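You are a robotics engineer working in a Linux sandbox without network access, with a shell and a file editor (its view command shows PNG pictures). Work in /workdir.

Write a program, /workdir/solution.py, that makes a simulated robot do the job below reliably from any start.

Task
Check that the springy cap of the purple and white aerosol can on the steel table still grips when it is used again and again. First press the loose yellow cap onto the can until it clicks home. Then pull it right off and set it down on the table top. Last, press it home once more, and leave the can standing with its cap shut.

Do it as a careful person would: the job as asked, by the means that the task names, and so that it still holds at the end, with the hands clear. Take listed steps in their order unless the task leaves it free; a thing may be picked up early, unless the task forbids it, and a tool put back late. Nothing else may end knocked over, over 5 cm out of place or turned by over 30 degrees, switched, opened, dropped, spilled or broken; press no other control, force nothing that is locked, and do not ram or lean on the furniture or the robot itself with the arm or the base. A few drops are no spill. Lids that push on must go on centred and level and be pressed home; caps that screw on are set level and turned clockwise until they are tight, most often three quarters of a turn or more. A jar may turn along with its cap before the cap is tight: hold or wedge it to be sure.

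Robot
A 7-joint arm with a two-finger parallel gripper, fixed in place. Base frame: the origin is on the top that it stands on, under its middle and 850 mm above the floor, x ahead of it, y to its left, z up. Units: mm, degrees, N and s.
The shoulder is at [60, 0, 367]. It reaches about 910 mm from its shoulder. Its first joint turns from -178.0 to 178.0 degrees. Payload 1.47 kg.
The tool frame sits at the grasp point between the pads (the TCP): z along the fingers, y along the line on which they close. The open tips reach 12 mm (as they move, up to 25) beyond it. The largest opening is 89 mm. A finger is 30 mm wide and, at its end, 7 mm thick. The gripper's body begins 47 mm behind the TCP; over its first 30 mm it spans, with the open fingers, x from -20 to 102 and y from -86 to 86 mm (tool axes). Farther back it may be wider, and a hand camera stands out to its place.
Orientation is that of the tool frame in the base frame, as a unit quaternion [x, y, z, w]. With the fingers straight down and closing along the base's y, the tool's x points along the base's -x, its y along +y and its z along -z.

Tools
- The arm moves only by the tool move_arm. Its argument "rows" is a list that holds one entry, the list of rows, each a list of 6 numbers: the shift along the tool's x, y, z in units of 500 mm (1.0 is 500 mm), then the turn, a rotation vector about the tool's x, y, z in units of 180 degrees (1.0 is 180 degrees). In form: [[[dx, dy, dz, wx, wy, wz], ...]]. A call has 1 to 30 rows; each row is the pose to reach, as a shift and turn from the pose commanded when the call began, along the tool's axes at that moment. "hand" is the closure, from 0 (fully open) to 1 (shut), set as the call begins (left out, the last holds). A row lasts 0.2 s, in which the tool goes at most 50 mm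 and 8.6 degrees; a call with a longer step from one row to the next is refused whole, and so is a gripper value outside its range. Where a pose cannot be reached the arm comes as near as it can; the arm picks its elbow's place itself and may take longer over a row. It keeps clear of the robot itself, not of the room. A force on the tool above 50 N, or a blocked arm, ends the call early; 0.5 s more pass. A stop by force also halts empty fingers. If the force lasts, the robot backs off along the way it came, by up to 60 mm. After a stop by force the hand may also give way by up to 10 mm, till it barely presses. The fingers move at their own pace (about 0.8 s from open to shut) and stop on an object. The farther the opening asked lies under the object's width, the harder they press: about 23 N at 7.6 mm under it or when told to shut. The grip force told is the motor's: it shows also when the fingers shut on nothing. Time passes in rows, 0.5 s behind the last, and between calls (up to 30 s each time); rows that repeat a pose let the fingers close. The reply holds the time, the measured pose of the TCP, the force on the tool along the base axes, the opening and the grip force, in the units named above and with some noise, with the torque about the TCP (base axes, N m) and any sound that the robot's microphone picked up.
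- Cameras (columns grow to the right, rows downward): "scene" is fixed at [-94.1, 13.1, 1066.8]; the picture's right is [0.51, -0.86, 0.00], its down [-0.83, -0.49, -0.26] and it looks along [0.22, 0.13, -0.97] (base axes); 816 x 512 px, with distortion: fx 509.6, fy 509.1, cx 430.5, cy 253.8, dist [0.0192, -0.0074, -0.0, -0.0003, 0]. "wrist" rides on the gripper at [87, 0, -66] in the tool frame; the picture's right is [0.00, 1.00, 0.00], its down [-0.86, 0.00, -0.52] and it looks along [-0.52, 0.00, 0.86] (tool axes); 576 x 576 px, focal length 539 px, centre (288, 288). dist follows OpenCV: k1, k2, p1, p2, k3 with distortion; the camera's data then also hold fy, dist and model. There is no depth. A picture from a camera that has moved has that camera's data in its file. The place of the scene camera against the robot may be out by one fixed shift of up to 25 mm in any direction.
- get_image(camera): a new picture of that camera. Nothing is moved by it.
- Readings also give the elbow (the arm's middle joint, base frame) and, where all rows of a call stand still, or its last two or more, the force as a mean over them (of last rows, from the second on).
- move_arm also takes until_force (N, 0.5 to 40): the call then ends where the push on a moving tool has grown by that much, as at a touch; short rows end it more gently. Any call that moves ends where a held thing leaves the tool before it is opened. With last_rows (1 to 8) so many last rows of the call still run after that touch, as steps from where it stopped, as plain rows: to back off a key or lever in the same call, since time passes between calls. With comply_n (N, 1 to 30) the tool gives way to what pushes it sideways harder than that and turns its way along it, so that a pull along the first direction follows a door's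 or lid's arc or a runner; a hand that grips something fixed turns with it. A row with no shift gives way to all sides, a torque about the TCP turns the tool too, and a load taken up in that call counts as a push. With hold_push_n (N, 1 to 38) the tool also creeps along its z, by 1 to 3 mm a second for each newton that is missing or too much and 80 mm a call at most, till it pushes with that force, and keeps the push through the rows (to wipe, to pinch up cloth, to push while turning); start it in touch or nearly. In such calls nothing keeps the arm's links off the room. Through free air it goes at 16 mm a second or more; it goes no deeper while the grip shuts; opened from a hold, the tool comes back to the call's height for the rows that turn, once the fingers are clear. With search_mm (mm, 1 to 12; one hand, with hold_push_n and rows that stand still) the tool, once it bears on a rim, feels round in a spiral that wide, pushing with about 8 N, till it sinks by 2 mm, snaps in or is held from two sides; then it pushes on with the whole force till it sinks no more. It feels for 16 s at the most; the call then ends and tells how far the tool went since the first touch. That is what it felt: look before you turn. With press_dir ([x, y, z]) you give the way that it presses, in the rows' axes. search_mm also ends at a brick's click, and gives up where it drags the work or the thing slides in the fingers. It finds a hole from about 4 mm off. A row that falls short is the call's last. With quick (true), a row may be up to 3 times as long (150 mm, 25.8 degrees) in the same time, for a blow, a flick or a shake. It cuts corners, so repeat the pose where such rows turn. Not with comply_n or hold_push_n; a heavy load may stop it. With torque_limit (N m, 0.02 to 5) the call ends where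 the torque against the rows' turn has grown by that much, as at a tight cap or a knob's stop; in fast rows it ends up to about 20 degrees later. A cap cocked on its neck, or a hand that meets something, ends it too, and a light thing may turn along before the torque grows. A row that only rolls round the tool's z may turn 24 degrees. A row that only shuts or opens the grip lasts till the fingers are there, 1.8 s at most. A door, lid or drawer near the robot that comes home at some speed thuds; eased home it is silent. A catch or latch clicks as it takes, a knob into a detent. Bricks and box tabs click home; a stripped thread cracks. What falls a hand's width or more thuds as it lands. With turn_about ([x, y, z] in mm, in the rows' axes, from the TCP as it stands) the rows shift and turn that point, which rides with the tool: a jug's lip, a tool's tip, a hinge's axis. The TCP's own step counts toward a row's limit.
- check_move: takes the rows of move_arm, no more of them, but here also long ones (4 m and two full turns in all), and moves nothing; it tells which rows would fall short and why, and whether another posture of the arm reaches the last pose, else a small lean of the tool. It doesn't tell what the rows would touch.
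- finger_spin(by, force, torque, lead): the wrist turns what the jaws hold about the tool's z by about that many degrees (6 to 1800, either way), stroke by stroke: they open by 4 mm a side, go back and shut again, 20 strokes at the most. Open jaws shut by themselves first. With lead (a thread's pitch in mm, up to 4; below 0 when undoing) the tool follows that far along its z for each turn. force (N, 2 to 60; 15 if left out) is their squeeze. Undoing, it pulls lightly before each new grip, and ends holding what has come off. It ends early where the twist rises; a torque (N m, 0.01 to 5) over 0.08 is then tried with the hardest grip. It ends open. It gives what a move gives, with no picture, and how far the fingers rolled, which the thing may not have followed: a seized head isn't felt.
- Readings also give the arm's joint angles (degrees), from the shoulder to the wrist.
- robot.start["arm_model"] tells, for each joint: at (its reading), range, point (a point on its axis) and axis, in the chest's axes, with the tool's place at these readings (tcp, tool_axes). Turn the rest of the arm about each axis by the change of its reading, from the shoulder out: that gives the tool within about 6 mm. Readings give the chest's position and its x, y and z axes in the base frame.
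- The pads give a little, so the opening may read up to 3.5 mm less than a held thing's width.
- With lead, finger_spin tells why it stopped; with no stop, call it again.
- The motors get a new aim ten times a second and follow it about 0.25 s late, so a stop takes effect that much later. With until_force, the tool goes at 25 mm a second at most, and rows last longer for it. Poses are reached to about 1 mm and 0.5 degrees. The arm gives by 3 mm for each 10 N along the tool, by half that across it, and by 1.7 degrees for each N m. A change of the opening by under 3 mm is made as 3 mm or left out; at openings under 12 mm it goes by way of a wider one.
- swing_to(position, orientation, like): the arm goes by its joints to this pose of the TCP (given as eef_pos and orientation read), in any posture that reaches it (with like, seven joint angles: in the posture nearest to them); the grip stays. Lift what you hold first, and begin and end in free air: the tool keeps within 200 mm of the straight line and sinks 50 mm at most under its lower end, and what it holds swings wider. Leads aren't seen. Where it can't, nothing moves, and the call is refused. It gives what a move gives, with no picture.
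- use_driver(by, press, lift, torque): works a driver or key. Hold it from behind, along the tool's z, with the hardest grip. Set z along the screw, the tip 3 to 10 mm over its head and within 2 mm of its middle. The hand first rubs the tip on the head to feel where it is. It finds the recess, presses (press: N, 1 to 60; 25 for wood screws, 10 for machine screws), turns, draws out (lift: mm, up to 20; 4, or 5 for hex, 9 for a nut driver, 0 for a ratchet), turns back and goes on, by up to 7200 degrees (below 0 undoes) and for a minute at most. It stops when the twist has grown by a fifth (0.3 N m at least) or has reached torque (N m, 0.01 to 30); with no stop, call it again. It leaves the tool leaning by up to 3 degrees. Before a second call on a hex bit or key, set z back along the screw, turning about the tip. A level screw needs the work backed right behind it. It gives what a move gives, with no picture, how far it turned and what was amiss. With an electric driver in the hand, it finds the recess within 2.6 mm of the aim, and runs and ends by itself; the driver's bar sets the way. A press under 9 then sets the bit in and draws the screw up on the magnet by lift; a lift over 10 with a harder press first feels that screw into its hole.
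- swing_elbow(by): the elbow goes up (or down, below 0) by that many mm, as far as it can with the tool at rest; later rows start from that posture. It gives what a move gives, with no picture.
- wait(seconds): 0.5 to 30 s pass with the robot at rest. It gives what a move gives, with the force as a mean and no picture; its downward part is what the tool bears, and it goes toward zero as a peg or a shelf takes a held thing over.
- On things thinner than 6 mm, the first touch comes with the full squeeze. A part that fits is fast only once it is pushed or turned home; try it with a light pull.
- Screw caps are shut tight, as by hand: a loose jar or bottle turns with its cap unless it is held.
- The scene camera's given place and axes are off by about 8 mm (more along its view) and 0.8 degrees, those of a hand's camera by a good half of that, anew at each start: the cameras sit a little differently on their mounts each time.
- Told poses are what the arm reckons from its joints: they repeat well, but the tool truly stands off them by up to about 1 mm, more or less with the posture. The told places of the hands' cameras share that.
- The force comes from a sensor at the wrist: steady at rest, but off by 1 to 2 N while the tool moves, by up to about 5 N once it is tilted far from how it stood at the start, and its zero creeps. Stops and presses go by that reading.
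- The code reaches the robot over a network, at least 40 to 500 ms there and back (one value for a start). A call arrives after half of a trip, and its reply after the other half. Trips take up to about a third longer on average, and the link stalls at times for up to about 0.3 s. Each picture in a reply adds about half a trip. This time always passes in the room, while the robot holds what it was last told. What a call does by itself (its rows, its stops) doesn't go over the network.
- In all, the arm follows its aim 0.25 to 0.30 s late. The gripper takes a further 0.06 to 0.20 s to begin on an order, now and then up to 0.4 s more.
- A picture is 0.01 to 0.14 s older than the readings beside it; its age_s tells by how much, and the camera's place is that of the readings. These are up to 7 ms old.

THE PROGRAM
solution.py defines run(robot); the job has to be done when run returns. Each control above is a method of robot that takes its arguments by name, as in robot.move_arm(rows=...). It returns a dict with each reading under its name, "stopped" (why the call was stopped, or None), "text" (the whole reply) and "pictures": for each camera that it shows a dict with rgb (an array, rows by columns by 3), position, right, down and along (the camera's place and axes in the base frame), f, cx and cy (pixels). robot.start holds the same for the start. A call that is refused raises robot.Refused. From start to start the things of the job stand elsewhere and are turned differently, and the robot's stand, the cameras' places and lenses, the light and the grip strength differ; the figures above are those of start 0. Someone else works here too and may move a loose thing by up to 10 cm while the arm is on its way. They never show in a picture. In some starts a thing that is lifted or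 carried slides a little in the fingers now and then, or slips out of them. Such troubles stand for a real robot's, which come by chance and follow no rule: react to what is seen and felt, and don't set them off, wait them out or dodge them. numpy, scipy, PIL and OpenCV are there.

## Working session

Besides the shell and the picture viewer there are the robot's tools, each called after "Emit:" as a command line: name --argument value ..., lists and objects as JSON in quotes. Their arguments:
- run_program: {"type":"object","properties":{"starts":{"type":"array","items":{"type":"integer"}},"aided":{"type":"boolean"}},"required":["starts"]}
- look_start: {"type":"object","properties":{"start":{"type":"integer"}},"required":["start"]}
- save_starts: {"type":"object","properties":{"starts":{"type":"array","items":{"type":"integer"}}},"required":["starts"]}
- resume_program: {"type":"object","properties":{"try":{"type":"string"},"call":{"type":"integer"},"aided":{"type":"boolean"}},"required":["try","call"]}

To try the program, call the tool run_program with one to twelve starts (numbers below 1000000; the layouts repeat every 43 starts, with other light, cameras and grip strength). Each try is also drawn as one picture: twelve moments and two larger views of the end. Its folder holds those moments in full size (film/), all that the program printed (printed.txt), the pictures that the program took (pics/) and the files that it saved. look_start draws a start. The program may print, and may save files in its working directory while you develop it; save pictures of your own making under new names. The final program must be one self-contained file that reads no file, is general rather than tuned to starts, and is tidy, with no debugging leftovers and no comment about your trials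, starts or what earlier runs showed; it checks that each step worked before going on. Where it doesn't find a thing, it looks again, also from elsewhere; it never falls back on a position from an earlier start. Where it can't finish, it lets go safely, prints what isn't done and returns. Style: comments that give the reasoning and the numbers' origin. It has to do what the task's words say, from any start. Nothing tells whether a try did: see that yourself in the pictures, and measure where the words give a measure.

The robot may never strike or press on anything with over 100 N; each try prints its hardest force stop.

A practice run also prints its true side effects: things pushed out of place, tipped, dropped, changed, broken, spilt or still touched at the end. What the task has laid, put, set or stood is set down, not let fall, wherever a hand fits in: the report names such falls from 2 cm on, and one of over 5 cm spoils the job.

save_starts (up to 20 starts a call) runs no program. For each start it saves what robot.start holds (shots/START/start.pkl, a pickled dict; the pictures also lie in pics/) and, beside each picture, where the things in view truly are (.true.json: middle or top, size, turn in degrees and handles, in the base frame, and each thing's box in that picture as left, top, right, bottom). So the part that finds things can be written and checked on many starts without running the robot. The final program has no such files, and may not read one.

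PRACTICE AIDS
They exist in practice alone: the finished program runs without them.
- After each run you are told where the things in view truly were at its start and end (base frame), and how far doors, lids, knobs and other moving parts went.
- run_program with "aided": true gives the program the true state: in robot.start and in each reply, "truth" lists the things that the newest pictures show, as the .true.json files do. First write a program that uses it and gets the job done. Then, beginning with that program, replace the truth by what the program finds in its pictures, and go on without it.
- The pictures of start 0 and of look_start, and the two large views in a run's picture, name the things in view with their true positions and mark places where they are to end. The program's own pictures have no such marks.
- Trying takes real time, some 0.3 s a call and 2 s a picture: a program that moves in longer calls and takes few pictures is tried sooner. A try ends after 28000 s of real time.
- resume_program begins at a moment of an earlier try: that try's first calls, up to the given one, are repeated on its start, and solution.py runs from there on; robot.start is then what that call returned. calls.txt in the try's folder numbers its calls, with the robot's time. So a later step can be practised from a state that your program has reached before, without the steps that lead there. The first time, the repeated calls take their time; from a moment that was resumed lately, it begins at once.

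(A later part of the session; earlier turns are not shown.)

```bash
cd /workdir; cp dev/main.py solution.py; md5sum solution.py; sed -n 420,800p dev/main.py
```

```text
ede8b9b68096f0c75e52e9a3376f70d2  solution.py
                   key=lambda fit: fit.support.sum(), default=None)
        # The label's top edge fixes the height, so it must show, as must a third of the 8 runs in all.
        return best if best and best.support[2] > 0.3 and best.support.sum() > 2.8 else None

    def cap_near(self, rim, spread, part=CAP, frame=UPRIGHT, doubts=(20, 4, 4)):
        """A cap off the table, with the middle of its rim within `spread` of `rim`."""
        foot, score = self.best_match(CAP, grid_around(rim, spread, 3.0), frame)
        return self.fit(part, foot, doubts, frame) if score > 0.3 else None

    def cap_on(self, can):
        """The cap, if it is on this can, shut or not, with over half of its outline to be seen."""
        seat = can.foot + SEAT * can.axis
        cap = self.cap_near(seat, (6, 6, 12))
        return cap if cap and cap.support.sum() > 2.2 and np.linalg.norm(cap.foot - seat) < 20 else None

    def tipped_caps(self, foot, tilt):
        """Fits of a cap near `foot` that lies on its side (tilt 90) or leans on something."""
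        middle = foot + heading(tilt) @ [CAP_HEIGHT / 2, RADIUS] * UP
        lying, matches = tilt == 90, []
        for yaw in np.linspace(0, 180 if lying else 360, 12, endpoint=False):
            frame = Rotation.from_euler("yz", [tilt, yaw], degrees=True).as_matrix().T
            feet = grid_around(middle - CAP_HEIGHT / 2 * frame[2], (40, 40, 0), 4.0)
            matches.append((*self.best_match(CAP, feet, frame), frame))
        fits = [self.fit(CAP, guess, (4, 20, 0.5 if lying else 20), frame)
                for guess, _, frame in sorted(matches, key=lambda match: -match[1])[:2]]
        # A leaning cap has one more freedom, so it takes more than half of the outline to prove it.
        return [fit for fit in fits
                if fit and fit.support.sum() > (2 if lying else 2.6) and abs(fit.middle[2] - middle[2]) < 22]

    def loose_cap(self):
        """The loose cap: standing, which is preferred in doubt, or else lying or leaning after a fall."""
        foot, score = self.search(CAP)
        if score < 0.2:
            return None
        fit = self.fit(CAP, foot, (4, 0.5, 0.5))
        standing = [fit] if fit and fit.support[2] > 0.5 and abs(fit.foot[2] - foot[2]) < 22 else []
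        fits = standing + self.tipped_caps(foot, 90) or self.tipped_caps(foot, 40)
        return max(fits, key=lambda fit: fit.support.sum() + 0.5 * (not fit.lying), default=None)

    def by_its_ends(self, cap):
        """The fit with its axis from the open end to the closed one.

        The closed end is evenly lit; inside the open end it is darker by far than on the rim.
        """
        toward = cap.axis * np.sign(cap.axis @ (self.eye - cap.middle))
        rays = heading(np.arange(0, 360, 15)).T @ np.linalg.svd(toward[None])[2][1:]
        radii = np.array([20, 23, 26, 29.5, 30.5, 31.5, 32.5])[:, None, None]     # three inside, four on the rim
        pixels = self.pixels(cap.middle + CAP_HEIGHT / 2 * toward + radii * rays)
        light = self.sample(self.colours[1], pixels)[:, self.inside(pixels).all(0)]
        hollow = light.size and np.median(light[:3].mean(0) / light[3:].max(0)) < 0.75
        axis = -toward if hollow else toward
        return Fit(cap.middle - CAP_HEIGHT / 2 * axis, axis, cap.support)


# ------------------------------------------------------------------------------------------ moving

class Arm:
    """Moves in base coordinates, and keeps track of what is held and what has been heard.

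    A mast stands behind the robot, and the elbow meets it with the first joint near -44 degrees.
    The arm thus works on one side of it or the other: "right" is with that joint under -92.
    """

    def __init__(self, robot):
        self.robot = robot
        self.state = robot.start
        self.model = robot.start["arm_model"]
        self.chest = np.array(robot.start["chest position"], float)
        self.opening = OPEN
        self.holding = False
        self.sounds = ""

    @property
    def position(self):
        return np.array(self.state["eef_pos"], float)

    @property
    def axes(self):
        return Rotation.from_quat(self.state["orientation"])

    @property
    def joints(self):
        return self.state["joint angles"]

    @property
    def force(self):
        return np.array(self.state.get("mean force", self.state["force"]), float)

    @property
    def yaw(self):
        x, y, _ = self.axes.apply([0, 1, 0])
        return np.degrees(np.arctan2(x, -y))

    @property
    def bearing(self):
        """Near half a turn, the last joint, which turns against the bearing, tells its sign."""
        bearing = wrap(self.yaw - polar(self.position)[0])
        if abs(bearing) > 120 and bearing * self.joints[6] > 0:
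            bearing -= 360 * np.sign(bearing)
        return bearing

    @property
    def faces_right(self):
        return self.joints[0] < -44

    @property
    def cap_shut(self):
        """The cap snaps as it goes home and pops as it comes off; the later sound counts."""
        return self.sounds.rfind("snap") > self.sounds.rfind("pop")

    def listen(self, reply):
        self.sounds += reply.get("text", "").partition("heard")[2].partition("\n")[0]
        return reply

    def look(self, camera="wrist"):
        return Picture(self.listen(self.robot.get_image(camera=camera))["pictures"][camera])

    def command(self, control, **arguments):
        """Run a control and return why it stopped. A grip gone slack closes by 4 mm to feel for the cap."""
        self.state = self.listen(control(**arguments))
        stopped = self.state["stopped"] or ""
        if self.holding and self.state["grasp_force"] < 1:
            self.grip(max(self.opening - 4, 45))
        return stopped

    def closure(self, opening):
        """The `hand` argument for this opening, which is noted as the one asked."""
        self.opening = opening
        return 1 - opening / OPEN

    def grip(self, opening):
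        """Four still rows give the fingers their 0.8 s. Never quite shut, they press only on a thing."""
        self.holding = False
        self.command(self.robot.move_arm, rows=[[[0] * 6] * 4], hand=self.closure(opening))
        self.holding = opening < OPEN and self.state["grasp_force"] > 1

    def rows(self, poses):
        """Poses as the robot's rows, in units of 500 mm and 180 degrees."""
        back, rows = self.axes.inv(), [[0] * 6]
        for place, axes in poses:
            turn = (back * axes).as_rotvec() / np.pi
            if np.linalg.norm(turn - rows[-1][3:]) > 1.2:       # past half a turn the vector flips: undo that
                turn *= 1 - 2 / np.linalg.norm(turn)
            rows.append(np.r_[back.apply(place - self.position) / 500, turn].tolist())
        return [rows[1:]]

    def miss(self, pose):
        """How far the hand is from a pose; a degree counts 2 mm, as it does for the camera."""
        return np.linalg.norm(pose[0] - self.position) + 2 * np.degrees((pose[1].inv() * self.axes).magnitude())

    def follow(self, poses, step=40.0, settle=0, **options):
        """Go through the poses in straight lines, and tell whether the last one was reached.

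        Rows stay under the limits of 50 mm and 8.6 degrees. `settle` repeats the last row, which
        brings the arm to rest and makes the force reading a mean.
        """
        path, (here, facing) = [], (self.position, self.axes)
        for place, axes in poses:
            turn = (facing.inv() * axes).as_rotvec(degrees=True)
            count = int(max(np.linalg.norm(place - here) / step, np.linalg.norm(turn) / 7.5)) + 1
            path += [(here + t * (place - here), facing * Rotation.from_rotvec(t * turn, degrees=True))
                     for t in np.arange(1, count + 1) / count]
            here, facing = place, axes
        hitches = 0
        while path:
            part, path = path[:24], path[24:]
            rows = self.rows(part + part[-1:] * (0 if path else settle))
            stopped = self.command(self.robot.move_arm, rows=rows, **options)
            options.pop("hand", None)
            # Two stops are no reason to give up: the elbow came too near the robot's own body, or
            # the cap was reported lost but is still in the fingers.
            if hitches < 4 and ("robot's body" in stopped or "left the tool" in stopped and self.holding):
                hitches += 1
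                if "robot's body" in stopped:
                    self.command(self.robot.swing_elbow, by=-15)
                path = part[np.argmin([self.miss(pose) for pose in part]):] + path
            elif stopped or self.miss(part[-1]) > 12:
                return False
        return True

    def move(self, position, axes=None, **options):
        return self.follow([(position, self.axes if axes is None else axes)], **options)

    def reaches(self, poses):
        return "fall short" not in self.listen(self.robot.check_move(rows=self.rows(poses)))["text"]

    def posture(self, pose, guess, first_range):
        """Joint angles for a pose by the arm's model, with the upper arm twisted as little as may be."""
        model = self.model
        joints = list(zip(model["at"], np.array(model["point"]), np.array(model["axis"])))

        def misfit(angles):
            tcp, axes = np.array(model["tcp"]), Rotation.from_matrix(np.transpose(model["tool_axes"]))
            for angle, (rest, point, axis) in zip(angles[::-1], joints[::-1]):
                turn = Rotation.from_rotvec(axis * (angle - rest), degrees=True)
                tcp, axes = turn.apply(tcp - point) + point, turn * axes
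            askew = (axes.inv() * pose[1]).as_rotvec(degrees=True)
            return np.r_[tcp + self.chest - pose[0], 3 * askew, 0.05 * angles[2]]

        # 20 degrees short of each limit leave room for the rows that follow; the elbow can spare only 10.
        low, high = np.transpose(model["range"]) + [[20], [-20]]
        low[0], high[0] = first_range
        high[3] += 10
        found = least_squares(misfit, np.clip(guess, low + 1, high - 1), bounds=(low, high), xtol=1e-4)
        return found.x if np.linalg.norm(found.fun) < 15 else None

    def swing(self, pose, bearing, right):
        """Go to a pose by the joints, on one side of the mast, and farther from it if that is refused."""
        folded = [polar(pose[0])[0], -40, 0, 130, 0, 100, -bearing]     # elbow up and behind, fingers down
        for margin in (0, 10, 20):
            like = self.posture(pose, folded, (-155, -92 - margin) if right else (-8 + margin, 155))
            if like is None:
                break
            with suppress(self.robot.Refused):
                for _ in range(3):
                    stopped = self.command(self.robot.swing_to, position=pose[0].tolist(),
                                           orientation=pose[1].as_quat().tolist(), like=like.tolist())
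                    if not ("left the tool" in stopped and self.holding):
                        break
                return not stopped and self.miss(pose) < 12
        return False

    def back_off(self):
        """A hand far out with its camera outward retreats 60 mm, lest the camera sweep along a wall."""
        if abs(self.bearing) < 80 and polar(self.position)[1] > 350:
            self.move(self.position - at(60 * heading(self.yaw), 0), step=15)

    def draw_in(self):
        """Rise to travelling height and come in to the ring, where the hand can swing freely."""
        poses = [(at(self.position, max(self.position[2], TRAVEL)), self.axes)]
        ring = ring_pose(polar(self.position)[0], self.bearing)
        if polar(self.position)[1] > polar(ring[0])[1] + 25:
            poses.append(ring)
        if self.miss(poses[-1]) > 10:
            self.follow(poses)

    def swing_round(self, azimuth, bearing, right):
        """Go to this pose on the ring. Fails also where the cap is lost on the way."""
        held = self.holding
        self.draw_in()
        if self.joints[1] > 0:
            # The elbow has come up from the table the other way round the shoulder. No swing leads
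            # out of that posture, but rows work in it.
            now = polar(self.position)[0], self.bearing
            ring = [ring_pose(*each) for each in np.linspace(now, (azimuth, bearing), 10)]
            return self.reaches(ring) and self.follow(ring)
        if right != self.faces_right:
            # With the hand high and close in, the upper arm is upright enough to pass the mast, and
            # the whole arm stays within 230 mm of the first axis.
            for side, height in ((not right, 480), (not right, 695), (right, 695), (right, 480)):
                if not self.swing(pose_at(-102 if side else 0, 125, height, 0), 0, side):
                    return False
        return self.holding == held and self.swing(ring_pose(azimuth, bearing), bearing, right)

    def sides(self, azimuth):
        """The sides of the mast from which the twisted arm reaches this azimuth, the present one first."""
        return [right for right in (self.faces_right, not self.faces_right)
                if (azimuth < -48 if right else azimuth > -112)]

    def go_over(self, tcp, hover, bearings, lean=LEAN, offset=0):
        """Hover over `tcp` with the first of the bearings at which the arm can also get down to it.

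        The hand stops `offset` mm to its camera's side. Fails also where the cap is lost on the way.
        """
        held, azimuth = self.holding, polar(tcp)[0]
        choices = [(side, bearing) for side in self.sides(azimuth) for bearing in bearings]
        if bearings and distance(self.position, tcp) < 60 and abs(bearings[0] - self.bearing) < 25:
            choices.insert(0, (None, bearings[0]))      # nearly there: no swing is needed
        for side, bearing in choices:
            if side is None or self.swing_round(azimuth, bearing, side):
                yaw = azimuth + bearing
                height = max(hover, self.position[2] if side is None else TRAVEL)
                over = at(tcp[:2] + offset * heading(yaw), height)
                way = [(at(self.position, height), self.axes), (over, hand_axes(yaw))]
                # The lean comes on the way down, or at once where the offset makes room for it.
                down = [(over + t * (tcp - over), hand_axes(yaw, LEAN + min(t + offset / 45, 1) * (lean - LEAN)))
                        for t in (1 / 3, 2 / 3, 1)]
                if self.reaches(way + down) and self.follow(way + [(at(over, hover), hand_axes(yaw))]):
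                    return True
            if self.holding != held:
                break
        return False


# ----------------------------------------------------------------------------------------- the job

class Job:
    """The steps of the job, and what has been seen so far."""

    def __init__(self, robot):
        self.arm = Arm(robot)
        self.can = None             # where the can was last seen or put
        self.cap = None             # the cap's last fit while it was not in the hand
        self.rests = []             # places to set the cap down
        self.route = []             # the can's way from its own place to the plate
        self.normal = None          # of the plate's edge at the end of that route
        self.can_bearing = None     # the route's bearing at the station that the can has reached
        self.empty_force = 0.0      # the upward force reading while the hand bears nothing

    # Finding things

    def note(self):
        """Look with the hand camera, remember what it shows, and return the fits by shape."""
        picture = self.arm.look()
        can, cap = picture.standing_can(self.can), None
        if can:
            self.can = can.foot[:2]
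        if not self.arm.holding:
            cap = can and picture.cap_on(can) or picture.loose_cap()
            if cap:
                cap = self.cap = picture.by_its_ends(cap)
        return {CAN: can, CAP: cap}

    def find(self, shape):
        """Look from one place after another until the hand camera sees the can or the cap.

        The scene camera is coarse and the arm hides much from it, so it only says where to look.
        When it has nothing new to say, the hand goes round the table, half a picture at a time.
        """
        arm, aims = self.arm, []
        known = self.can if shape is CAN else self.cap and self.cap.middle
        last = polar(arm.position if known is None else known)[0]
        sweep = sorted(range(-120, 111, 23), key=lambda aim: abs(aim - last))
        if known is not None:
            sweep.insert(0, last)

        def seen_from(azimuth, bearing):
            return any(arm.swing_round(azimuth, bearing, right) for right in arm.sides(azimuth)) and self.note()[shape]

        while sweep and len(aims) < 16:
            hint, score = arm.look("scene").search(shape)
            fresh = score > 0.1 and all(abs(polar(hint)[0] - aim) > 6 for aim in aims)
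            aims.append(polar(hint)[0] if fresh else sweep.pop(0))
            # The camera looks back past the fingers, so the hand stands 38 degrees beyond its aim,
            # away from the mast. A held cap blocks that view and leaves only the nearer ground.
            side = -1 if aims[-1] > 60 or arm.faces_right else 1
            if seen_from(aims[-1] + side * (10 if arm.holding else 38), 90 * side):
                return
        # Looking inward shows what is under the plate's overhang.
        if not any(seen_from(aim, 0) for aim in (last, last - 40, last + 40)):
            raise Failure(f"the {shape.name} cannot be found")

    def look_for(self, shape):
        if not self.note()[shape]:
            self.find(shape)

    def survey(self):
        self.arm.back_off()
        self.find(CAN)
        if self.cap is None:
            self.find(CAP)

    def go_over_can(self, hover, failed=()):
        """Hover over the can, at the route's bearing once there is one, and not at those that failed."""
        arm, tcp = self.arm, at(self.can, SEAT + GRIP)
        usual, weight = (arm.bearing, 0.05) if self.can_bearing is None else (self.can_bearing, 1)
        bearings = best_bearings(
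            lambda bearing: bearing_cost(tcp, bearing) + weight * abs(bearing - usual) + shunned(bearing, failed))
        # 15 mm to the camera's side, a held cap leaves more of the can in view.
        held = arm.holding
        if not arm.go_over(tcp, hover, bearings, offset=15 * held) and held == arm.holding:
            raise Failure("the arm cannot get over the can")

    # The loose cap

    def cap_bearings(self, cap, tcp, lean, blocked):
        """Bearings for taking the cap. Near the arm's foot the camera has to point outward.

        A lying cap is taken square on, and best with the camera toward its closed end, which
        tipping then turns up. Next best is the open end; taken by both ends it can only be moved.
        """
        def cost(bearing):
            quarters = wrap(polar(tcp)[0] + bearing - cap.yaw) / 90
            awkward = (0, 70, 35)[abs(round(quarters))] + 1200 * (quarters - round(quarters)) ** 2
            return (bearing_cost(tcp, bearing, self.can, lean) + awkward * cap.lying
                    + 0.05 * abs(bearing - self.arm.bearing) + shunned(bearing, blocked))

        return best_bearings(cost, 40 if lean == STEEP else 180)

    def take_cap(self, cap, floor, lean, offset):
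        """From over the cap, go down, grip it and lift it. Tell whether the fingers got down to it."""
```

```bash
cd /workdir; sed -n 800,1172p dev/main.py
```

```text
        """From over the cap, go down, grip it and lift it. Tell whether the fingers got down to it."""
        arm, axes = self.arm, hand_axes(self.arm.yaw, lean)
        by_ends = cap.lying and round((arm.yaw - cap.yaw) / 90) % 2
        # A lying cap is gripped 6 mm toward its rim, where the wall gives, and 6 mm higher, which
        # keeps the tips off the table when it is tipped. In other attitudes the pads take its top part.
        middle = cap.middle - 6 * cap.axis * (not by_ends)
        rise = 0 if cap.upright else 6 if abs(cap.axis[2]) < 0.3 and not by_ends else 18
        tcp = at(middle if floor else clear_of_plate(middle, 26), floor + GRIP + rise)
        arm.move(at(tcp[:2] + 0.6 * offset * heading(arm.yaw), floor + 95), axes, settle=2)
        free = arm.force
        # In motion the force reads up to 2 N off; at rest 2 N more mean that a finger is on something.
        if not arm.move(tcp, axes, until_force=8, settle=2) or arm.force[2] - free[2] >= 2:
            return False
        arm.grip(FIRM if by_ends else LIGHT)        # end to end it measures only 60 mm
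        clear = tcp if floor else tcp + at(clear_of_plate(middle) - middle[:2], 0)      # out from under the plate
        if arm.follow([(clear + 2 * UP, arm.axes), (clear + 45 * UP, arm.axes)], step=20) and arm.holding:
            self.rests = self.rests or resting_places(clear, self.can)
        else:
            self.let_go()
        return True

    def grasp_cap(self):
        """Pick the cap up however it lies; return how it lay and how far the hand leaned."""
        arm, blocked = self.arm, []
        for _ in range(8):
            if arm.opening < OPEN:
                arm.grip(OPEN)
            aim = self.cap
            floor = max(level for level in (0, PLATE_TOP, SEAT) if level < aim.middle[2])   # table, plate or can
            hover = min(floor + HOVER, OVER_CAP)
            # Near the arm's foot the hand comes in aslant, from 45 mm outside. Under the overhang
            # it grips off centre, with its fingers' middle 26 mm from the plate: half their width and 11.
            lean, offset = (STEEP, 45) if polar(aim.middle)[1] < 150 else (LEAN, 0)
            tcp = at(aim.middle if floor else clear_of_plate(aim.middle, 26), floor + GRIP)
            bearings = self.cap_bearings(aim, tcp, lean, blocked)
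            if not arm.go_over(tcp, max(hover, PASS), bearings, lean, offset):
                blocked += bearings
                continue
            if not arm.move(at(arm.position, hover), until_force=10):
                blocked.append(arm.bearing)
                continue
            # The close look decides. A cap that has moved since it was last seen is approached anew.
            cap = self.note()[CAP]
            if not cap:
                self.find(CAN)
            elif np.linalg.norm(cap.middle - aim.middle) > 25 or abs(cap.axis @ aim.axis) < 0.95:
                continue
            elif not self.take_cap(cap, floor, lean, offset):
                blocked.append(arm.bearing)
                self.let_go()
            elif arm.holding:
                return cap, lean
            self.find(CAP)
        raise Failure("the cap could not be picked up")

    def pick_cap(self):
        """End with the cap upright in the hand. One that has fallen over is tipped up a quarter at a time."""
        for _ in range(20):
            cap, lean = self.grasp_cap()
            if cap.upright and lean == LEAN:
                return
            self.set_down_cap(lean if cap.upright else TIPPED)
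        raise Failure("the cap could not be stood upright")

    def held_cap(self, picture):
        """The cap in the hand, if its rim shows. It may have slid by up to 45 mm or swung between the pads."""
        arm = self.arm
        frame = Rotation.from_euler("z", -arm.yaw, degrees=True).as_matrix()
        # A cap squeezed by more than the pads' own give of 3 mm is oval.
        if arm.state["grip_width"] < 2 * RADIUS - 3:
            frame[1] *= arm.state["grip_width"] / (2 * RADIUS)
        rim = arm.position - (GRIP + 12) * UP
        held = arm.holding and picture.cap_near(rim, (15, 15, 30), SKIRT, frame, (20, 0.7, 4))
        return held if held and held.support[0] > 0.4 else None

    def free_rests(self, lean):
        """Resting places 100 mm or more from the can, with their bearings, best first.

        A hand that leans otherwise than usual may need a place 105 mm from the plate, for its body.
        """
        places = self.rests + [clear_of_plate(place, 105) for place in self.rests if lean != LEAN]
        room = min(100, max(distance(place, self.can) for place in places))
        choices = []
        for place in places:
            def cost(bearing):
                return (sum(bearing_cost(at(place, GRIP), bearing, self.can, each) for each in {lean, LEAN})
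                        + 0.1 * abs(bearing - self.arm.bearing) + 2 * distance(place, places[0]))

            bearings = best_bearings(cost)
            if bearings and distance(place, self.can) >= room:
                choices.append((cost(bearings[0]), place, bearings))
        return [choice[1:] for choice in sorted(choices, key=lambda choice: choice[0])]

    def lower_cap(self, rest, bearings, lean):
        """Lower the cap at this place till it is felt to touch; tell whether that was at the table's height."""
        arm, tcp = self.arm, at(rest, GRIP)
        if not arm.go_over(tcp, PASS, bearings, lean):
            return False
        self.cap = Fit(at(rest, 0), UP, None)
        # A look tells how low the cap hangs; a tipped one reaches about 20 mm lower than an upright one.
        held = lean == LEAN and self.held_cap(arm.look())
        tcp = at(tcp, 0) + arm.position - held.foot if held else tcp + 20 * UP
        if arm.holding and arm.move(tcp + 35 * UP, hand_axes(arm.yaw, lean), step=25, until_force=10):
            arm.move(at(tcp, 20), step=5, until_force=4)
        return arm.holding and arm.position[2] < tcp[2] + 25

    def set_down_cap(self, lean=LEAN):
        """Put the cap on the table and let go; tell whether it was set down and is seen standing."""
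        arm = self.arm
        placed = any(arm.holding and self.lower_cap(*choice, lean) for choice in self.free_rests(lean))
        if arm.holding and not placed:
            raise Failure("there is no room to set the cap down")
        if placed and lean == TIPPED:
            # Rolling on over its edge takes the cap past its balance, so that it settles on its next face.
            arm.move(arm.position - at(22 * heading(arm.yaw), 12), step=3, until_force=8)
        arm.grip(OPEN)
        back = arm.position + 30 * UP + arm.axes.apply([0, 0, -15])
        arm.follow([(back, arm.axes), (at(arm.position, max(HOVER, back[2])), hand_axes(arm.yaw))], step=20)
        self.look_for(CAP)
        return placed and self.cap.upright

    def put_cap_on_table(self):
        """Set the cap down by hand. One that slips out on the way does not count and is fetched."""
        for _ in range(8):
            if not self.arm.holding:
                self.pick_cap()
            if self.set_down_cap():
                return
        raise Failure("the cap could not be set down")

    # Pressing the cap on

    def line_up(self):
        """Bring the held cap level and centred over the can; return the way left to its seat, or None.

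        Cap and can are measured in the same picture, so the camera's own errors cancel.
        """
        arm = self.arm
        free = arm.force
        for _ in range(8):
            picture = arm.look()
            held, can = self.held_cap(picture), picture.standing_can(self.can)
            if arm.holding and (not can or distance(can.foot, arm.position) > 50):      # the can has been moved
                self.find(CAN)
                self.go_over_can(OVER_CAN)
                free = arm.force
                continue
            if not held or np.linalg.norm(arm.force - free) > 3:        # lost, or touching too early
                return None
            self.can = can.foot[:2]
            seat = can.foot + SEAT * can.axis
            gap, off = held.foot[2] - seat[2], distance(held.foot, seat)
            askew = np.cross(held.axis, can.axis)
            if gap > 40 and np.linalg.norm(askew) > np.radians(4):
                # Still clear of the nozzle, the hand turns the cap level, unless that takes the wrist
                # out toward a wall: the cap is then set down and taken afresh.
                turn = Rotation.from_rotvec(askew)
                wrist = seat + (turn * arm.axes).apply([0, 0, -150])
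                if polar(wrist)[1] > max(330, polar(seat)[1] - 20):
                    return None
                arm.move(at(seat, held.foot[2]) + turn.apply(arm.position - held.foot), turn * arm.axes, step=10)
            elif gap < 25 and off < 1.2:
                # The cap finds its seat from 1.5 mm off. What is left is as much noise as error: half is made up.
                return at(0.5 * (seat - held.foot), -gap)
            else:
                # Centre first, then sink to 18 mm over the seat, where the can's dome is still free.
                over = arm.position + at(seat - held.foot, 0) * (1 if gap > 25 or off > 2 else 0.7)
                down = over + (18 - gap) * UP * (off < 35)
                arm.follow([(over, arm.axes), (down, arm.axes)], step=15, settle=1)
        return None

    def press_cap(self):
        """Fetch the cap, press it on until it is heard to click, and let go."""
        arm, failed = self.arm, []
        for _ in range(8):
            if not arm.holding:
                self.pick_cap()
            self.go_over_can(OVER_CAN, failed)
            way = self.line_up()
            if arm.holding:
                failed.append(arm.bearing)      # if this attempt fails, the next looks from another side
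            if way is not None:
                # Aiming 12 mm too deep allows for the arm's give, 5 mm at this force, and for the pads'.
                over = arm.position + at(way, 0)
                arm.follow([(over, arm.axes), (over + (way[2] - 12) * UP, arm.axes)],
                           step=2, until_force=PRESS, hand=arm.closure(FIRM))
                if arm.cap_shut:
                    self.release()
                    return
                arm.move(at(arm.position, TRAVEL), step=20, hand=arm.closure(LIGHT))
            elif arm.holding:
                self.set_down_cap()
            if not arm.holding and arm.opening < OPEN:      # it has slipped out
                self.release()
                self.look_for(CAP)
        raise Failure("the cap did not click home")

    def release(self):
        """Open the hand over the can and rise, straight up until the tips are past the cap."""
        arm = self.arm
        arm.grip(OPEN)
        arm.follow([(at(arm.position, max(arm.position[2], SEAT + 70)), arm.axes),
                    (at(arm.position, OVER_CAP), hand_axes(arm.yaw))], step=20)

    # The can with its cap on

    def over_shut_can(self):
        """Hover over the can, see that it stands with its cap down on it, and return the cap's seat."""
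        for _ in range(4):
            picture = self.arm.look()
            can = picture.standing_can(self.can)
            cap = can and picture.cap_on(can)
            seat = can and can.foot + SEAT * can.axis
            if cap and np.linalg.norm(cap.foot - seat) < 9:     # the two fits agree to a few mm
                self.can = can.foot[:2]
                if distance(seat, self.arm.position) < 30:
                    return seat
            else:
                self.find(CAN)
            self.go_over_can(OVER_CAP)
        raise Failure("the can is not seen standing with its cap shut")

    def grip_can(self, seat):
        """Grip the shut cap firmly; tell whether it is held."""
        arm, axes = self.arm, hand_axes(self.arm.yaw)
        arm.move(at(seat, OVER_CAP), axes)
        if arm.move(at(seat, SEAT + GRIP), axes, until_force=8, settle=3):
            self.empty_force = arm.force[2]
            arm.grip(FIRM)
        return arm.holding

    def bears_can(self):
        """Whether the can still hangs in the hand. Its known weight also serves to follow the sensor's creep."""
        load = self.empty_force - self.arm.force[2]
        if abs(load - CAN_WEIGHT) < 1.2:
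            self.empty_force -= 0.5 * (load - CAN_WEIGHT)
        return self.arm.holding and load > 0.6 * CAN_WEIGHT and self.arm.cap_shut

    def lift_can(self):
        """Raise the can by just 10 mm, so that it stays upright if it comes loose, and off the plate's edge."""
        arm = self.arm
        clear = at(clear_of_plate(arm.position, RADIUS + 10), arm.position[2])
        arm.follow([(clear + 2 * UP, arm.axes), (clear + 10 * UP, arm.axes)], step=2.2, settle=2)

    def carry_can(self, route):
        """Follow a route from its nearest station on, slowly, and check the load at each one.

        The hand keeps its twist against the route's bearings, so the can comes back turned as it was.
        """
        arm = self.arm
        height, twist = arm.position[2], arm.bearing - self.can_bearing
        nearest = np.argmin([distance(place, arm.position) + abs(bearing - self.can_bearing)
                             for place, bearing in route])
        for place, bearing in route[nearest:]:
            axes = hand_axes(polar(place)[0] + bearing + twist)
            if not self.bears_can() or not arm.move(at(place, height), axes, step=13):
                return False
            self.can, self.can_bearing = arm.position[:2], bearing
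        return self.bears_can()

    def stand_can(self, force=PRESS):
        """Lower a held can onto the table. The full force also reseats a cap that has eased up."""
        if self.arm.holding and self.arm.cap_shut:
            self.arm.move(self.arm.position - 40 * UP, step=2, until_force=force)

    def plan_route(self):
        """Choose the best route that the arm can follow, and 15 mm beyond, toward the plate."""
        arm = self.arm
        self.can_bearing = arm.bearing
        for route, normal in routes_to_plate(clear_of_plate(arm.position, RADIUS + 10), arm.bearing, self.rests):
            poses = [(at(place, SEAT + GRIP), hand_axes(polar(place)[0] + bearing)) for place, bearing in route[::-2]]
            if arm.reaches(poses[::-1] + [(poses[0][0] - at(15 * normal, 0), poses[0][1])]):
                self.route, self.normal = route, normal
                return
        raise Failure("the can cannot be brought to the mounting plate")

    def pull_along_plate(self):
        """Pull upward with the can against the plate's edge, 2.5 mm closer each time, until it stays behind.

        A push of 1 to 3 N gives friction enough, so the strokes end at 5 N. They begin just over
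        the table and are only 13 mm long: the freed can then settles upright.
        """
        arm, inward = self.arm, -at(self.normal, 0)
        self.stand_can(4)
        origin, axes = arm.position + 4 * UP, hand_axes(arm.yaw)
        arm.move(origin, axes, step=2.2, settle=3)
        free = arm.force
        for depth in np.arange(5, 26, 2.5):
            low = origin + depth * inward
            high = low + 13 * UP
            if not arm.follow([(low, axes), (high, axes)], step=2.8, settle=2) or not self.bears_can():
                return
            push = (free - arm.force) @ inward
            # The way down is 6 mm off the edge, where nothing pushes the cap back on.
            if not arm.follow([(high - 6 * inward, axes), (low - 6 * inward, axes)], step=5) or not self.bears_can():
                return
            if push > 5:
                break
        arm.move(origin, axes, step=4)

    def pull_cap(self):
        """Pull the cap until it is heard to pop, lift it clear, and see that the can has stayed standing.

        Whenever the can slides down in the fingers, it is stood where it is and gripped anew.
        """
        arm = self.arm
        for _ in range(15):
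            if self.grip_can(self.over_shut_can()):
                if not self.route:
                    self.plan_route()
                self.lift_can()
                if self.carry_can(self.route):
                    self.pull_along_plate()
                self.stand_can()
            if not arm.cap_shut:
                arm.move(at(arm.position, OVER_CAN), step=10, hand=arm.closure(LIGHT))
                self.look_for(CAN)
                return
            self.release()
        raise Failure("the cap did not come off")

    def return_can(self):
        """Carry the can back until it is seen in its place, with the cap pressed on again if it came off."""
        arm, (home, bearing) = self.arm, self.route[0]
        for _ in range(15):
            if not arm.cap_shut:
                self.press_cap()
            seat = self.over_shut_can()
            # Half of the 5 cm and 30 degrees that a thing may be out of place.
            if arm.cap_shut and distance(self.can, home) < 25 and abs(self.can_bearing - bearing) < 15:
                return
            if self.grip_can(seat):
                self.lift_can()
                self.carry_can(self.route[::-1])
                self.stand_can()
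            if arm.cap_shut:
                self.release()
        raise Failure("the can is not back in its place with its cap shut")

    # Stopping safely

    def let_go(self):
        """Lower what is held until it touches, and open the hand."""
        if self.arm.holding:
            self.arm.move(at(self.arm.position, 10), step=5, until_force=6)
        self.arm.grip(OPEN)

    def give_up(self):
        """Empty the hand. A cap held high up goes to a resting place rather than straight down."""
        with suppress(Failure, self.arm.robot.Refused):
            if self.arm.holding and self.rests and self.arm.position[2] > SEAT + 80:
                self.set_down_cap()
        self.let_go()


def run(robot):
    job = Job(robot)
    steps = [("find the can and its cap", job.survey),
             ("press the cap home", job.press_cap),
             ("pull the cap off", job.pull_cap),
             ("set the cap down", job.put_cap_on_table),
             ("press the cap home again", job.press_cap),
             ("leave the can shut in its place", job.return_can)]
    for number, (_, step) in enumerate(steps):
        try:
            step()
        except (Failure, robot.Refused) as reason:
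            print(f"Not done: {'; '.join(name for name, _ in steps[number:])} ({reason}).")
            job.give_up()
            break
    else:
        print("Done: the cap clicked home, came off, was set down and clicked home again.")
    job.arm.draw_in()
```

View /workdir/runs/086_start77/film.png

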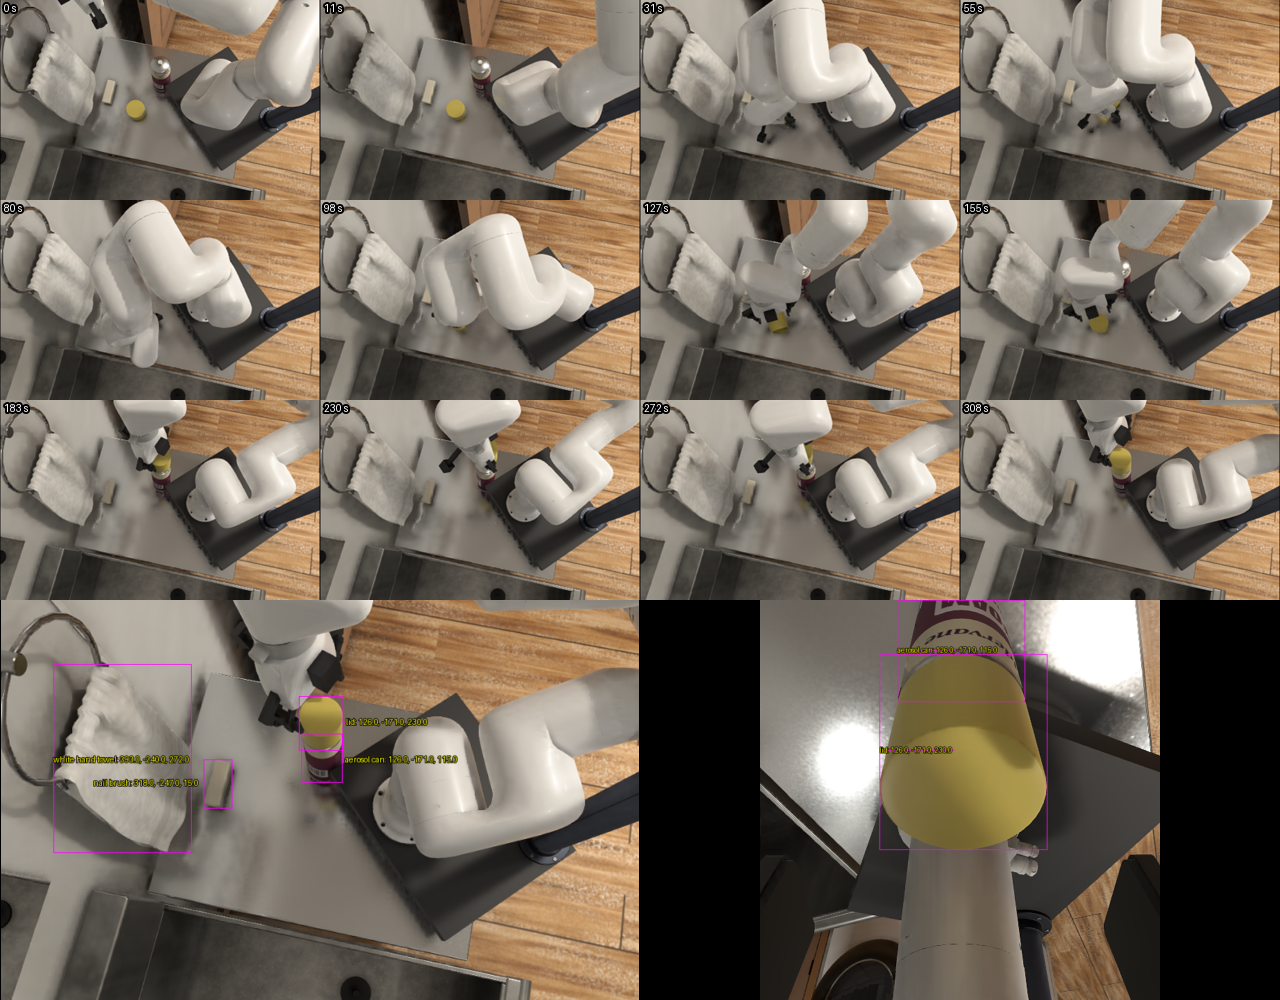

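View /workdir/runs/086_start81/film.png

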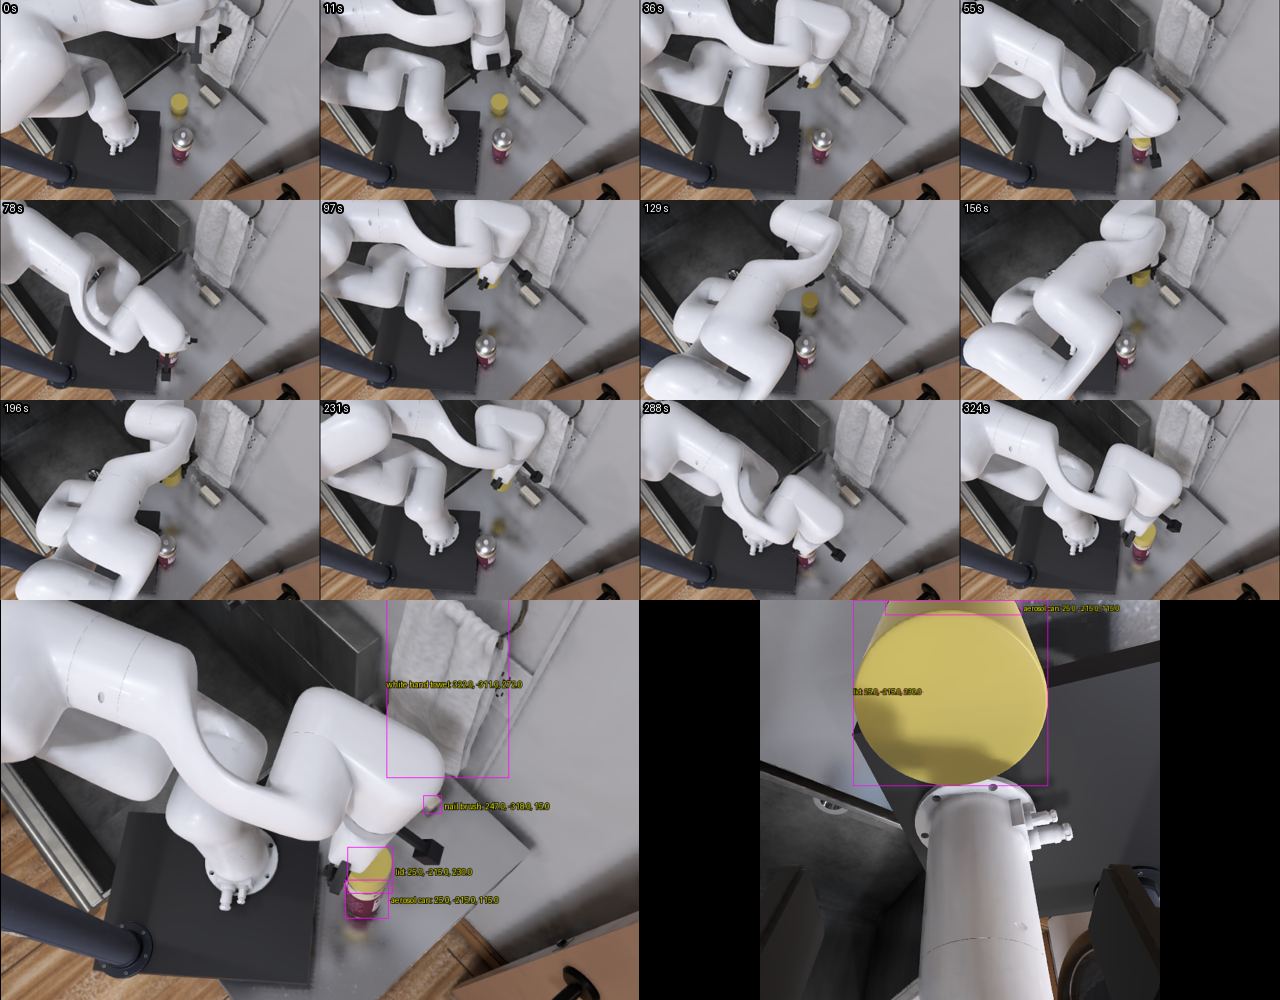

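```bash
cd /workdir; ls runs/086_start83 | head; sed -n 100,165p runs/086_start83/calls.txt | cut -c1-260; cat runs/086_start83/printed.txt; cat dev/dbg.py; cat dev/mk.sh
```

```text
calls.txt
film
film.png
pics
printed.txt
solution.py
100 148.4 s move_arm
101 154.2 s move_arm
102 154.2 s get_image
103 156.2 s move_arm
104 159.7 s move_arm
105 161.5 s move_arm
106 162.9 s move_arm
107 163.0 s check_move
108 165.0 s move_arm
109 165.1 s get_image
110 169.8 s move_arm
111 171.2 s move_arm
112 173.0 s move_arm
113 174.4 s move_arm
114 174.5 s get_image
115 174.9 s get_image
116 176.3 s move_arm
117 178.6 s swing_to
118 178.7 s get_image
119 180.7 s swing_to
120 180.7 s check_move
121 182.7 s move_arm
122 184.4 s move_arm
123 188.4 s swing_to
124 188.5 s check_move
125 190.1 s move_arm
126 191.5 s move_arm
127 197.3 s swing_to
128 197.3 s check_move
129 199.3 s move_arm
130 205.2 s move_arm
131 205.2 s get_image
132 208.1 s move_arm
133 209.3 s swing_to
134 209.4 s check_move
135 211.4 s move_arm
136 217.2 s move_arm
137 217.3 s get_image
138 219.5 s move_arm
139 222.3 s move_arm
140 224.1 s move_arm
141 225.5 s move_arm
142 227.8 s move_arm
143 230.7 s swing_to
144 230.8 s check_move
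145 232.2 s move_arm
146 240.0 s move_arm
147 242.0 s move_arm
148 244.4 s move_arm
149 246.4 s move_arm
150 249.0 s move_arm
151 249.0 s get_image
152 251.2 s move_arm
153 253.5 s swing_to
154 253.6 s check_move
155 255.0 s move_arm
156 260.8 s move_arm
157 260.9 s get_image
158 262.9 s move_arm
159 265.6 s move_arm
160 267.4 s move_arm
161 268.8 s move_arm
162 271.0 s move_arm
163 273.1 s swing_to
164 273.2 s check_move
165 274.6 s move_arm
Done: the cap clicked home, came off, was set down and clicked home again.


# ---- development logging (not part of the final program)
import sys, json, builtins
_log = open('log.txt', 'w')
def print(*a):
    builtins.print(*a, file=_log, flush=True)
    if a and isinstance(a[0], str) and (a[0].startswith(('Done', 'Not', '!'))): builtins.print(*a)
np.set_printoptions(precision=1, suppress=True, linewidth=200)
MODEL = {'at': [61.01, -27.9, -29.81, 118.78, -13.46, 86.06, -144.97], 'range': [[-175.0, 175.0], [-116.0, 118.0], [-175.0, 175.0], [-3.0, 181.0], [-175.0, 175.0], [-95.0, 178.0], [-175.0, 175.0]], 'point': [[60.0, 0.0, 0.0], [60.0, 0.0, 0.0], [-6.5, -119.9, 259.0], [35.9, -97.4, 280.3], [330.1, 87.4, 331.6], [330.1, 87.4, 331.6], [392.2, 131.1, 234.5]], 'axis': [[0.0, 0.0, 1.0], [-0.8747, 0.4847, 0.0], [-0.2268, -0.4093, 0.8838], [-0.546, 0.8049, 0.2326], [0.8161, 0.5737, -0.0697], [-0.5751, 0.8181, 0.0004], [-0.001, -0.0002, -1.0]], 'slides': [False, False, False, False, False, False, False], 'tcp': [392.0, 131.1, 84.7], 'tool_axes': [[-1.0, -0.0014, 0.001], [-0.0014, 1.0, -0.0002], [-0.001, -0.0002, -1.0]]}
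LIMIT = 700
class Spy:
    def __init__(s, r):
        s.r = r; s.start = r.start; s.Refused = r.Refused; s.n = 0; s.start.setdefault('arm_model', MODEL); s.truth = {}; s.log = []; s.last = r.start
    def where(s):
        f = sys._getframe(2); names = []
        while f and f.f_code.co_name != 'run':
            if f.f_code.co_name not in ('follow', 'move', 'shift', 'g', '<genexpr>', 'swing', 'swing_round', 'look', 'command', 'seen_from', 'look_for'): names.append(f.f_code.co_name)
            f = f.f_back
        return '/'.join(names[::-1]).replace('go_over/go_over', 'go_over').replace('go_over_can/', '')
    def __getattr__(s, name):
        def g(**k):
            s.n += 1
            if s.n > LIMIT: raise RuntimeError('too many calls')
            try: o = getattr(s.r, name)(**k)
            except s.r.Refused as e:
                print(s.n, s.where(), 'REFUSED', name, str(e)[:100], np.round(k.get('like', 0))); raise
            if name == 'get_image':
                s.truth = {t['name']: t for t in o.get('truth', []) or [] if t['name'] in ('lid', 'aerosol can')}
                s.log.append(dict(n=s.n, cam=k['camera'], where=s.where(), truth=s.truth, p=list(s.last['eef_pos']), q=list(s.last['orientation']), w=s.last['grip_width']))
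                json.dump(s.log, open('piclog.json', 'w'), default=lambda a: np.asarray(a).tolist())
                print(s.n, s.where(), 'PIC', k['camera'], [(n[:3], t['centre'], t['tilt']) for n, t in s.truth.items()])
            elif name == 'check_move':
                if 'short' in o['text']: print(s.n, s.where(), 'CHECK', o['text'][:130])
            elif 'eef_pos' in o:
                s.last = o
                extra = [l[:110] for l in o['text'].split('\n') if l.startswith('heard') or 'reach' in l]
                print(s.n, 't%.0f' % o['time'], s.where() + ('' if name == 'move_arm' else '/' + name), np.array(o['eef_pos']), 'F', np.array(o.get('mean force', o['force'])), 'w', o['grip_width'], 'g', o['grasp_force'],
                      np.round(o['joint angles']).astype(int) if 'go_over' in s.where() or name == 'swing_to' else '', (o['stopped'] or '')[:64], extra or '')
            return o
        return g
def _show(tag, f):
    print('    ', tag, *([f.foot, np.degrees(f.axis[:2]), 'sup', f.support] if isinstance(f, Fit) else [f]))
def _wrap(cls, name, tag):
    old = getattr(cls, name)
    def g(*a, **k):
        f = old(*a, **k); _show(tag, f); return f
    setattr(cls, name, g)
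_wrap(Picture, 'standing_can', 'can'); _wrap(Picture, 'cap_on', 'seated'); _wrap(Picture, 'by_its_ends', 'cap'); _wrap(Job, 'held_cap', 'held')
_run = run
def run(robot):
    _run(Spy(robot))
cat /workdir/dev/main.py /workdir/dev/dbg.py > /workdir/solution.py
```

View /workdir/runs/086_start83/film.png

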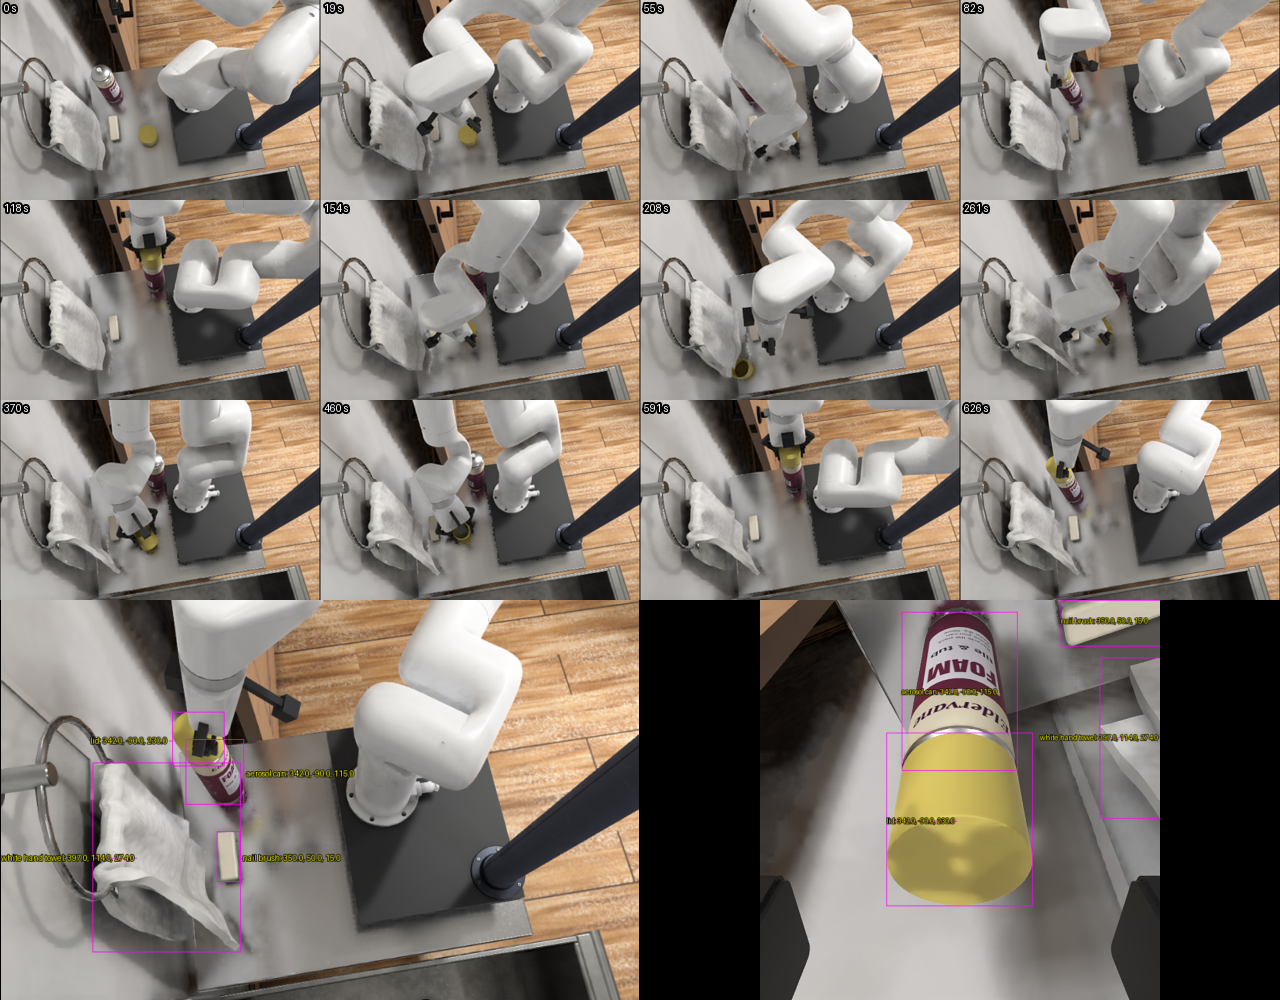

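```bash
cd /workdir; sh dev/mk.sh; md5sum solution.py; ls runs/086_start83/pics | sed -n 1,80p | tr '\n' ' '
```

```text
f4dc3c20eb4d3cae58ec93de1d6a98a8  solution.py
000_scene.json 000_scene.png 000_wrist.json 000_wrist.png 001_scene.json 001_scene.png 004_wrist.json 004_wrist.png 005_scene.json 005_scene.png 012_wrist.json 012_wrist.png 019_wrist.json 019_wrist.png 028_wrist.json 028_wrist.png 031_wrist.json 031_wrist.png 037_wrist.json 037_wrist.png 049_wrist.json 049_wrist.png 051_wrist.json 051_wrist.png 056_wrist.json 056_wrist.png 107_wrist.json 107_wrist.png 113_wrist.json 113_wrist.png 119_wrist.json 119_wrist.png 124_wrist.json 124_wrist.png 132_wrist.json 132_wrist.png 138_wrist.json 138_wrist.png 139_scene.json 139_scene.png 142_wrist.json 142_wrist.png 157_wrist.json 157_wrist.png 164_wrist.json 164_wrist.png 181_wrist.json 181_wrist.png 188_wrist.json 188_wrist.png 204_wrist.json 204_wrist.png 210_wrist.json 210_wrist.png 226_wrist.json 226_wrist.png 233_wrist.json 233_wrist.png 248_wrist.json 248_wrist.png 255_wrist.json 255_wrist.png 270_wrist.json 270_wrist.png 276_wrist.json 276_wrist.png 292_wrist.json 292_wrist.png 298_wrist.json 298_wrist.png 312_wrist.json 312_wrist.png 313_scene.json 313_scene.png 316_wrist.json 316_wrist.png 321_wrist.json 321_wrist.png 331_wrist.json 331_wrist.png 
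```

Emit:
resume_program --try "086_start83" --call 117 --aided true

```text
start 83: the program ran to its end; ended at 233 s after 43 calls; force stops 0; side effects: none; picture: runs/088_start83/film.png
truly, at the start (base frame, mm): aerosol can middle [344.0, -89.0, 115.0], turned -112.0 degrees; white hand towel middle [398.0, 108.0, 272.0], its own corners [[397.0, 198.0, 73.0], [406.0, 13.0, 75.0], [408.0, 10.0, 107.0], [407.0, 198.0, 107.0]], 5% lying open; lever of the door to the golf den middle [296.0, -405.0, 92.0], turned to -0.0 degrees (shut 0.0, open 40.0)
truly, at the end (base frame, mm): aerosol can middle [172.0, -104.0, 115.0], turned -5.0 degrees; steel side table top [120.0, 47.0, 0.0], turned -90.0 degrees; white hand towel middle [398.0, 108.0, 272.0], its own corners [[397.0, 198.0, 73.0], [406.0, 13.0, 75.0], [408.0, 10.0, 107.0], [407.0, 198.0, 107.0]], 5% lying open; nail brush middle [350.0, 50.0, 15.0], turned -90.0 degrees
truly, parts that move: lever of the door to the golf den turns from 0 (shut) to 40 (open) degrees: -0 at the start, -0 to -0 on the way, -0 at the end
Not done: find the can and its cap; press the cap home; pull the cap off; set the cap down; press the cap home again; leave the can shut in its place (the cap cannot be found).
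```

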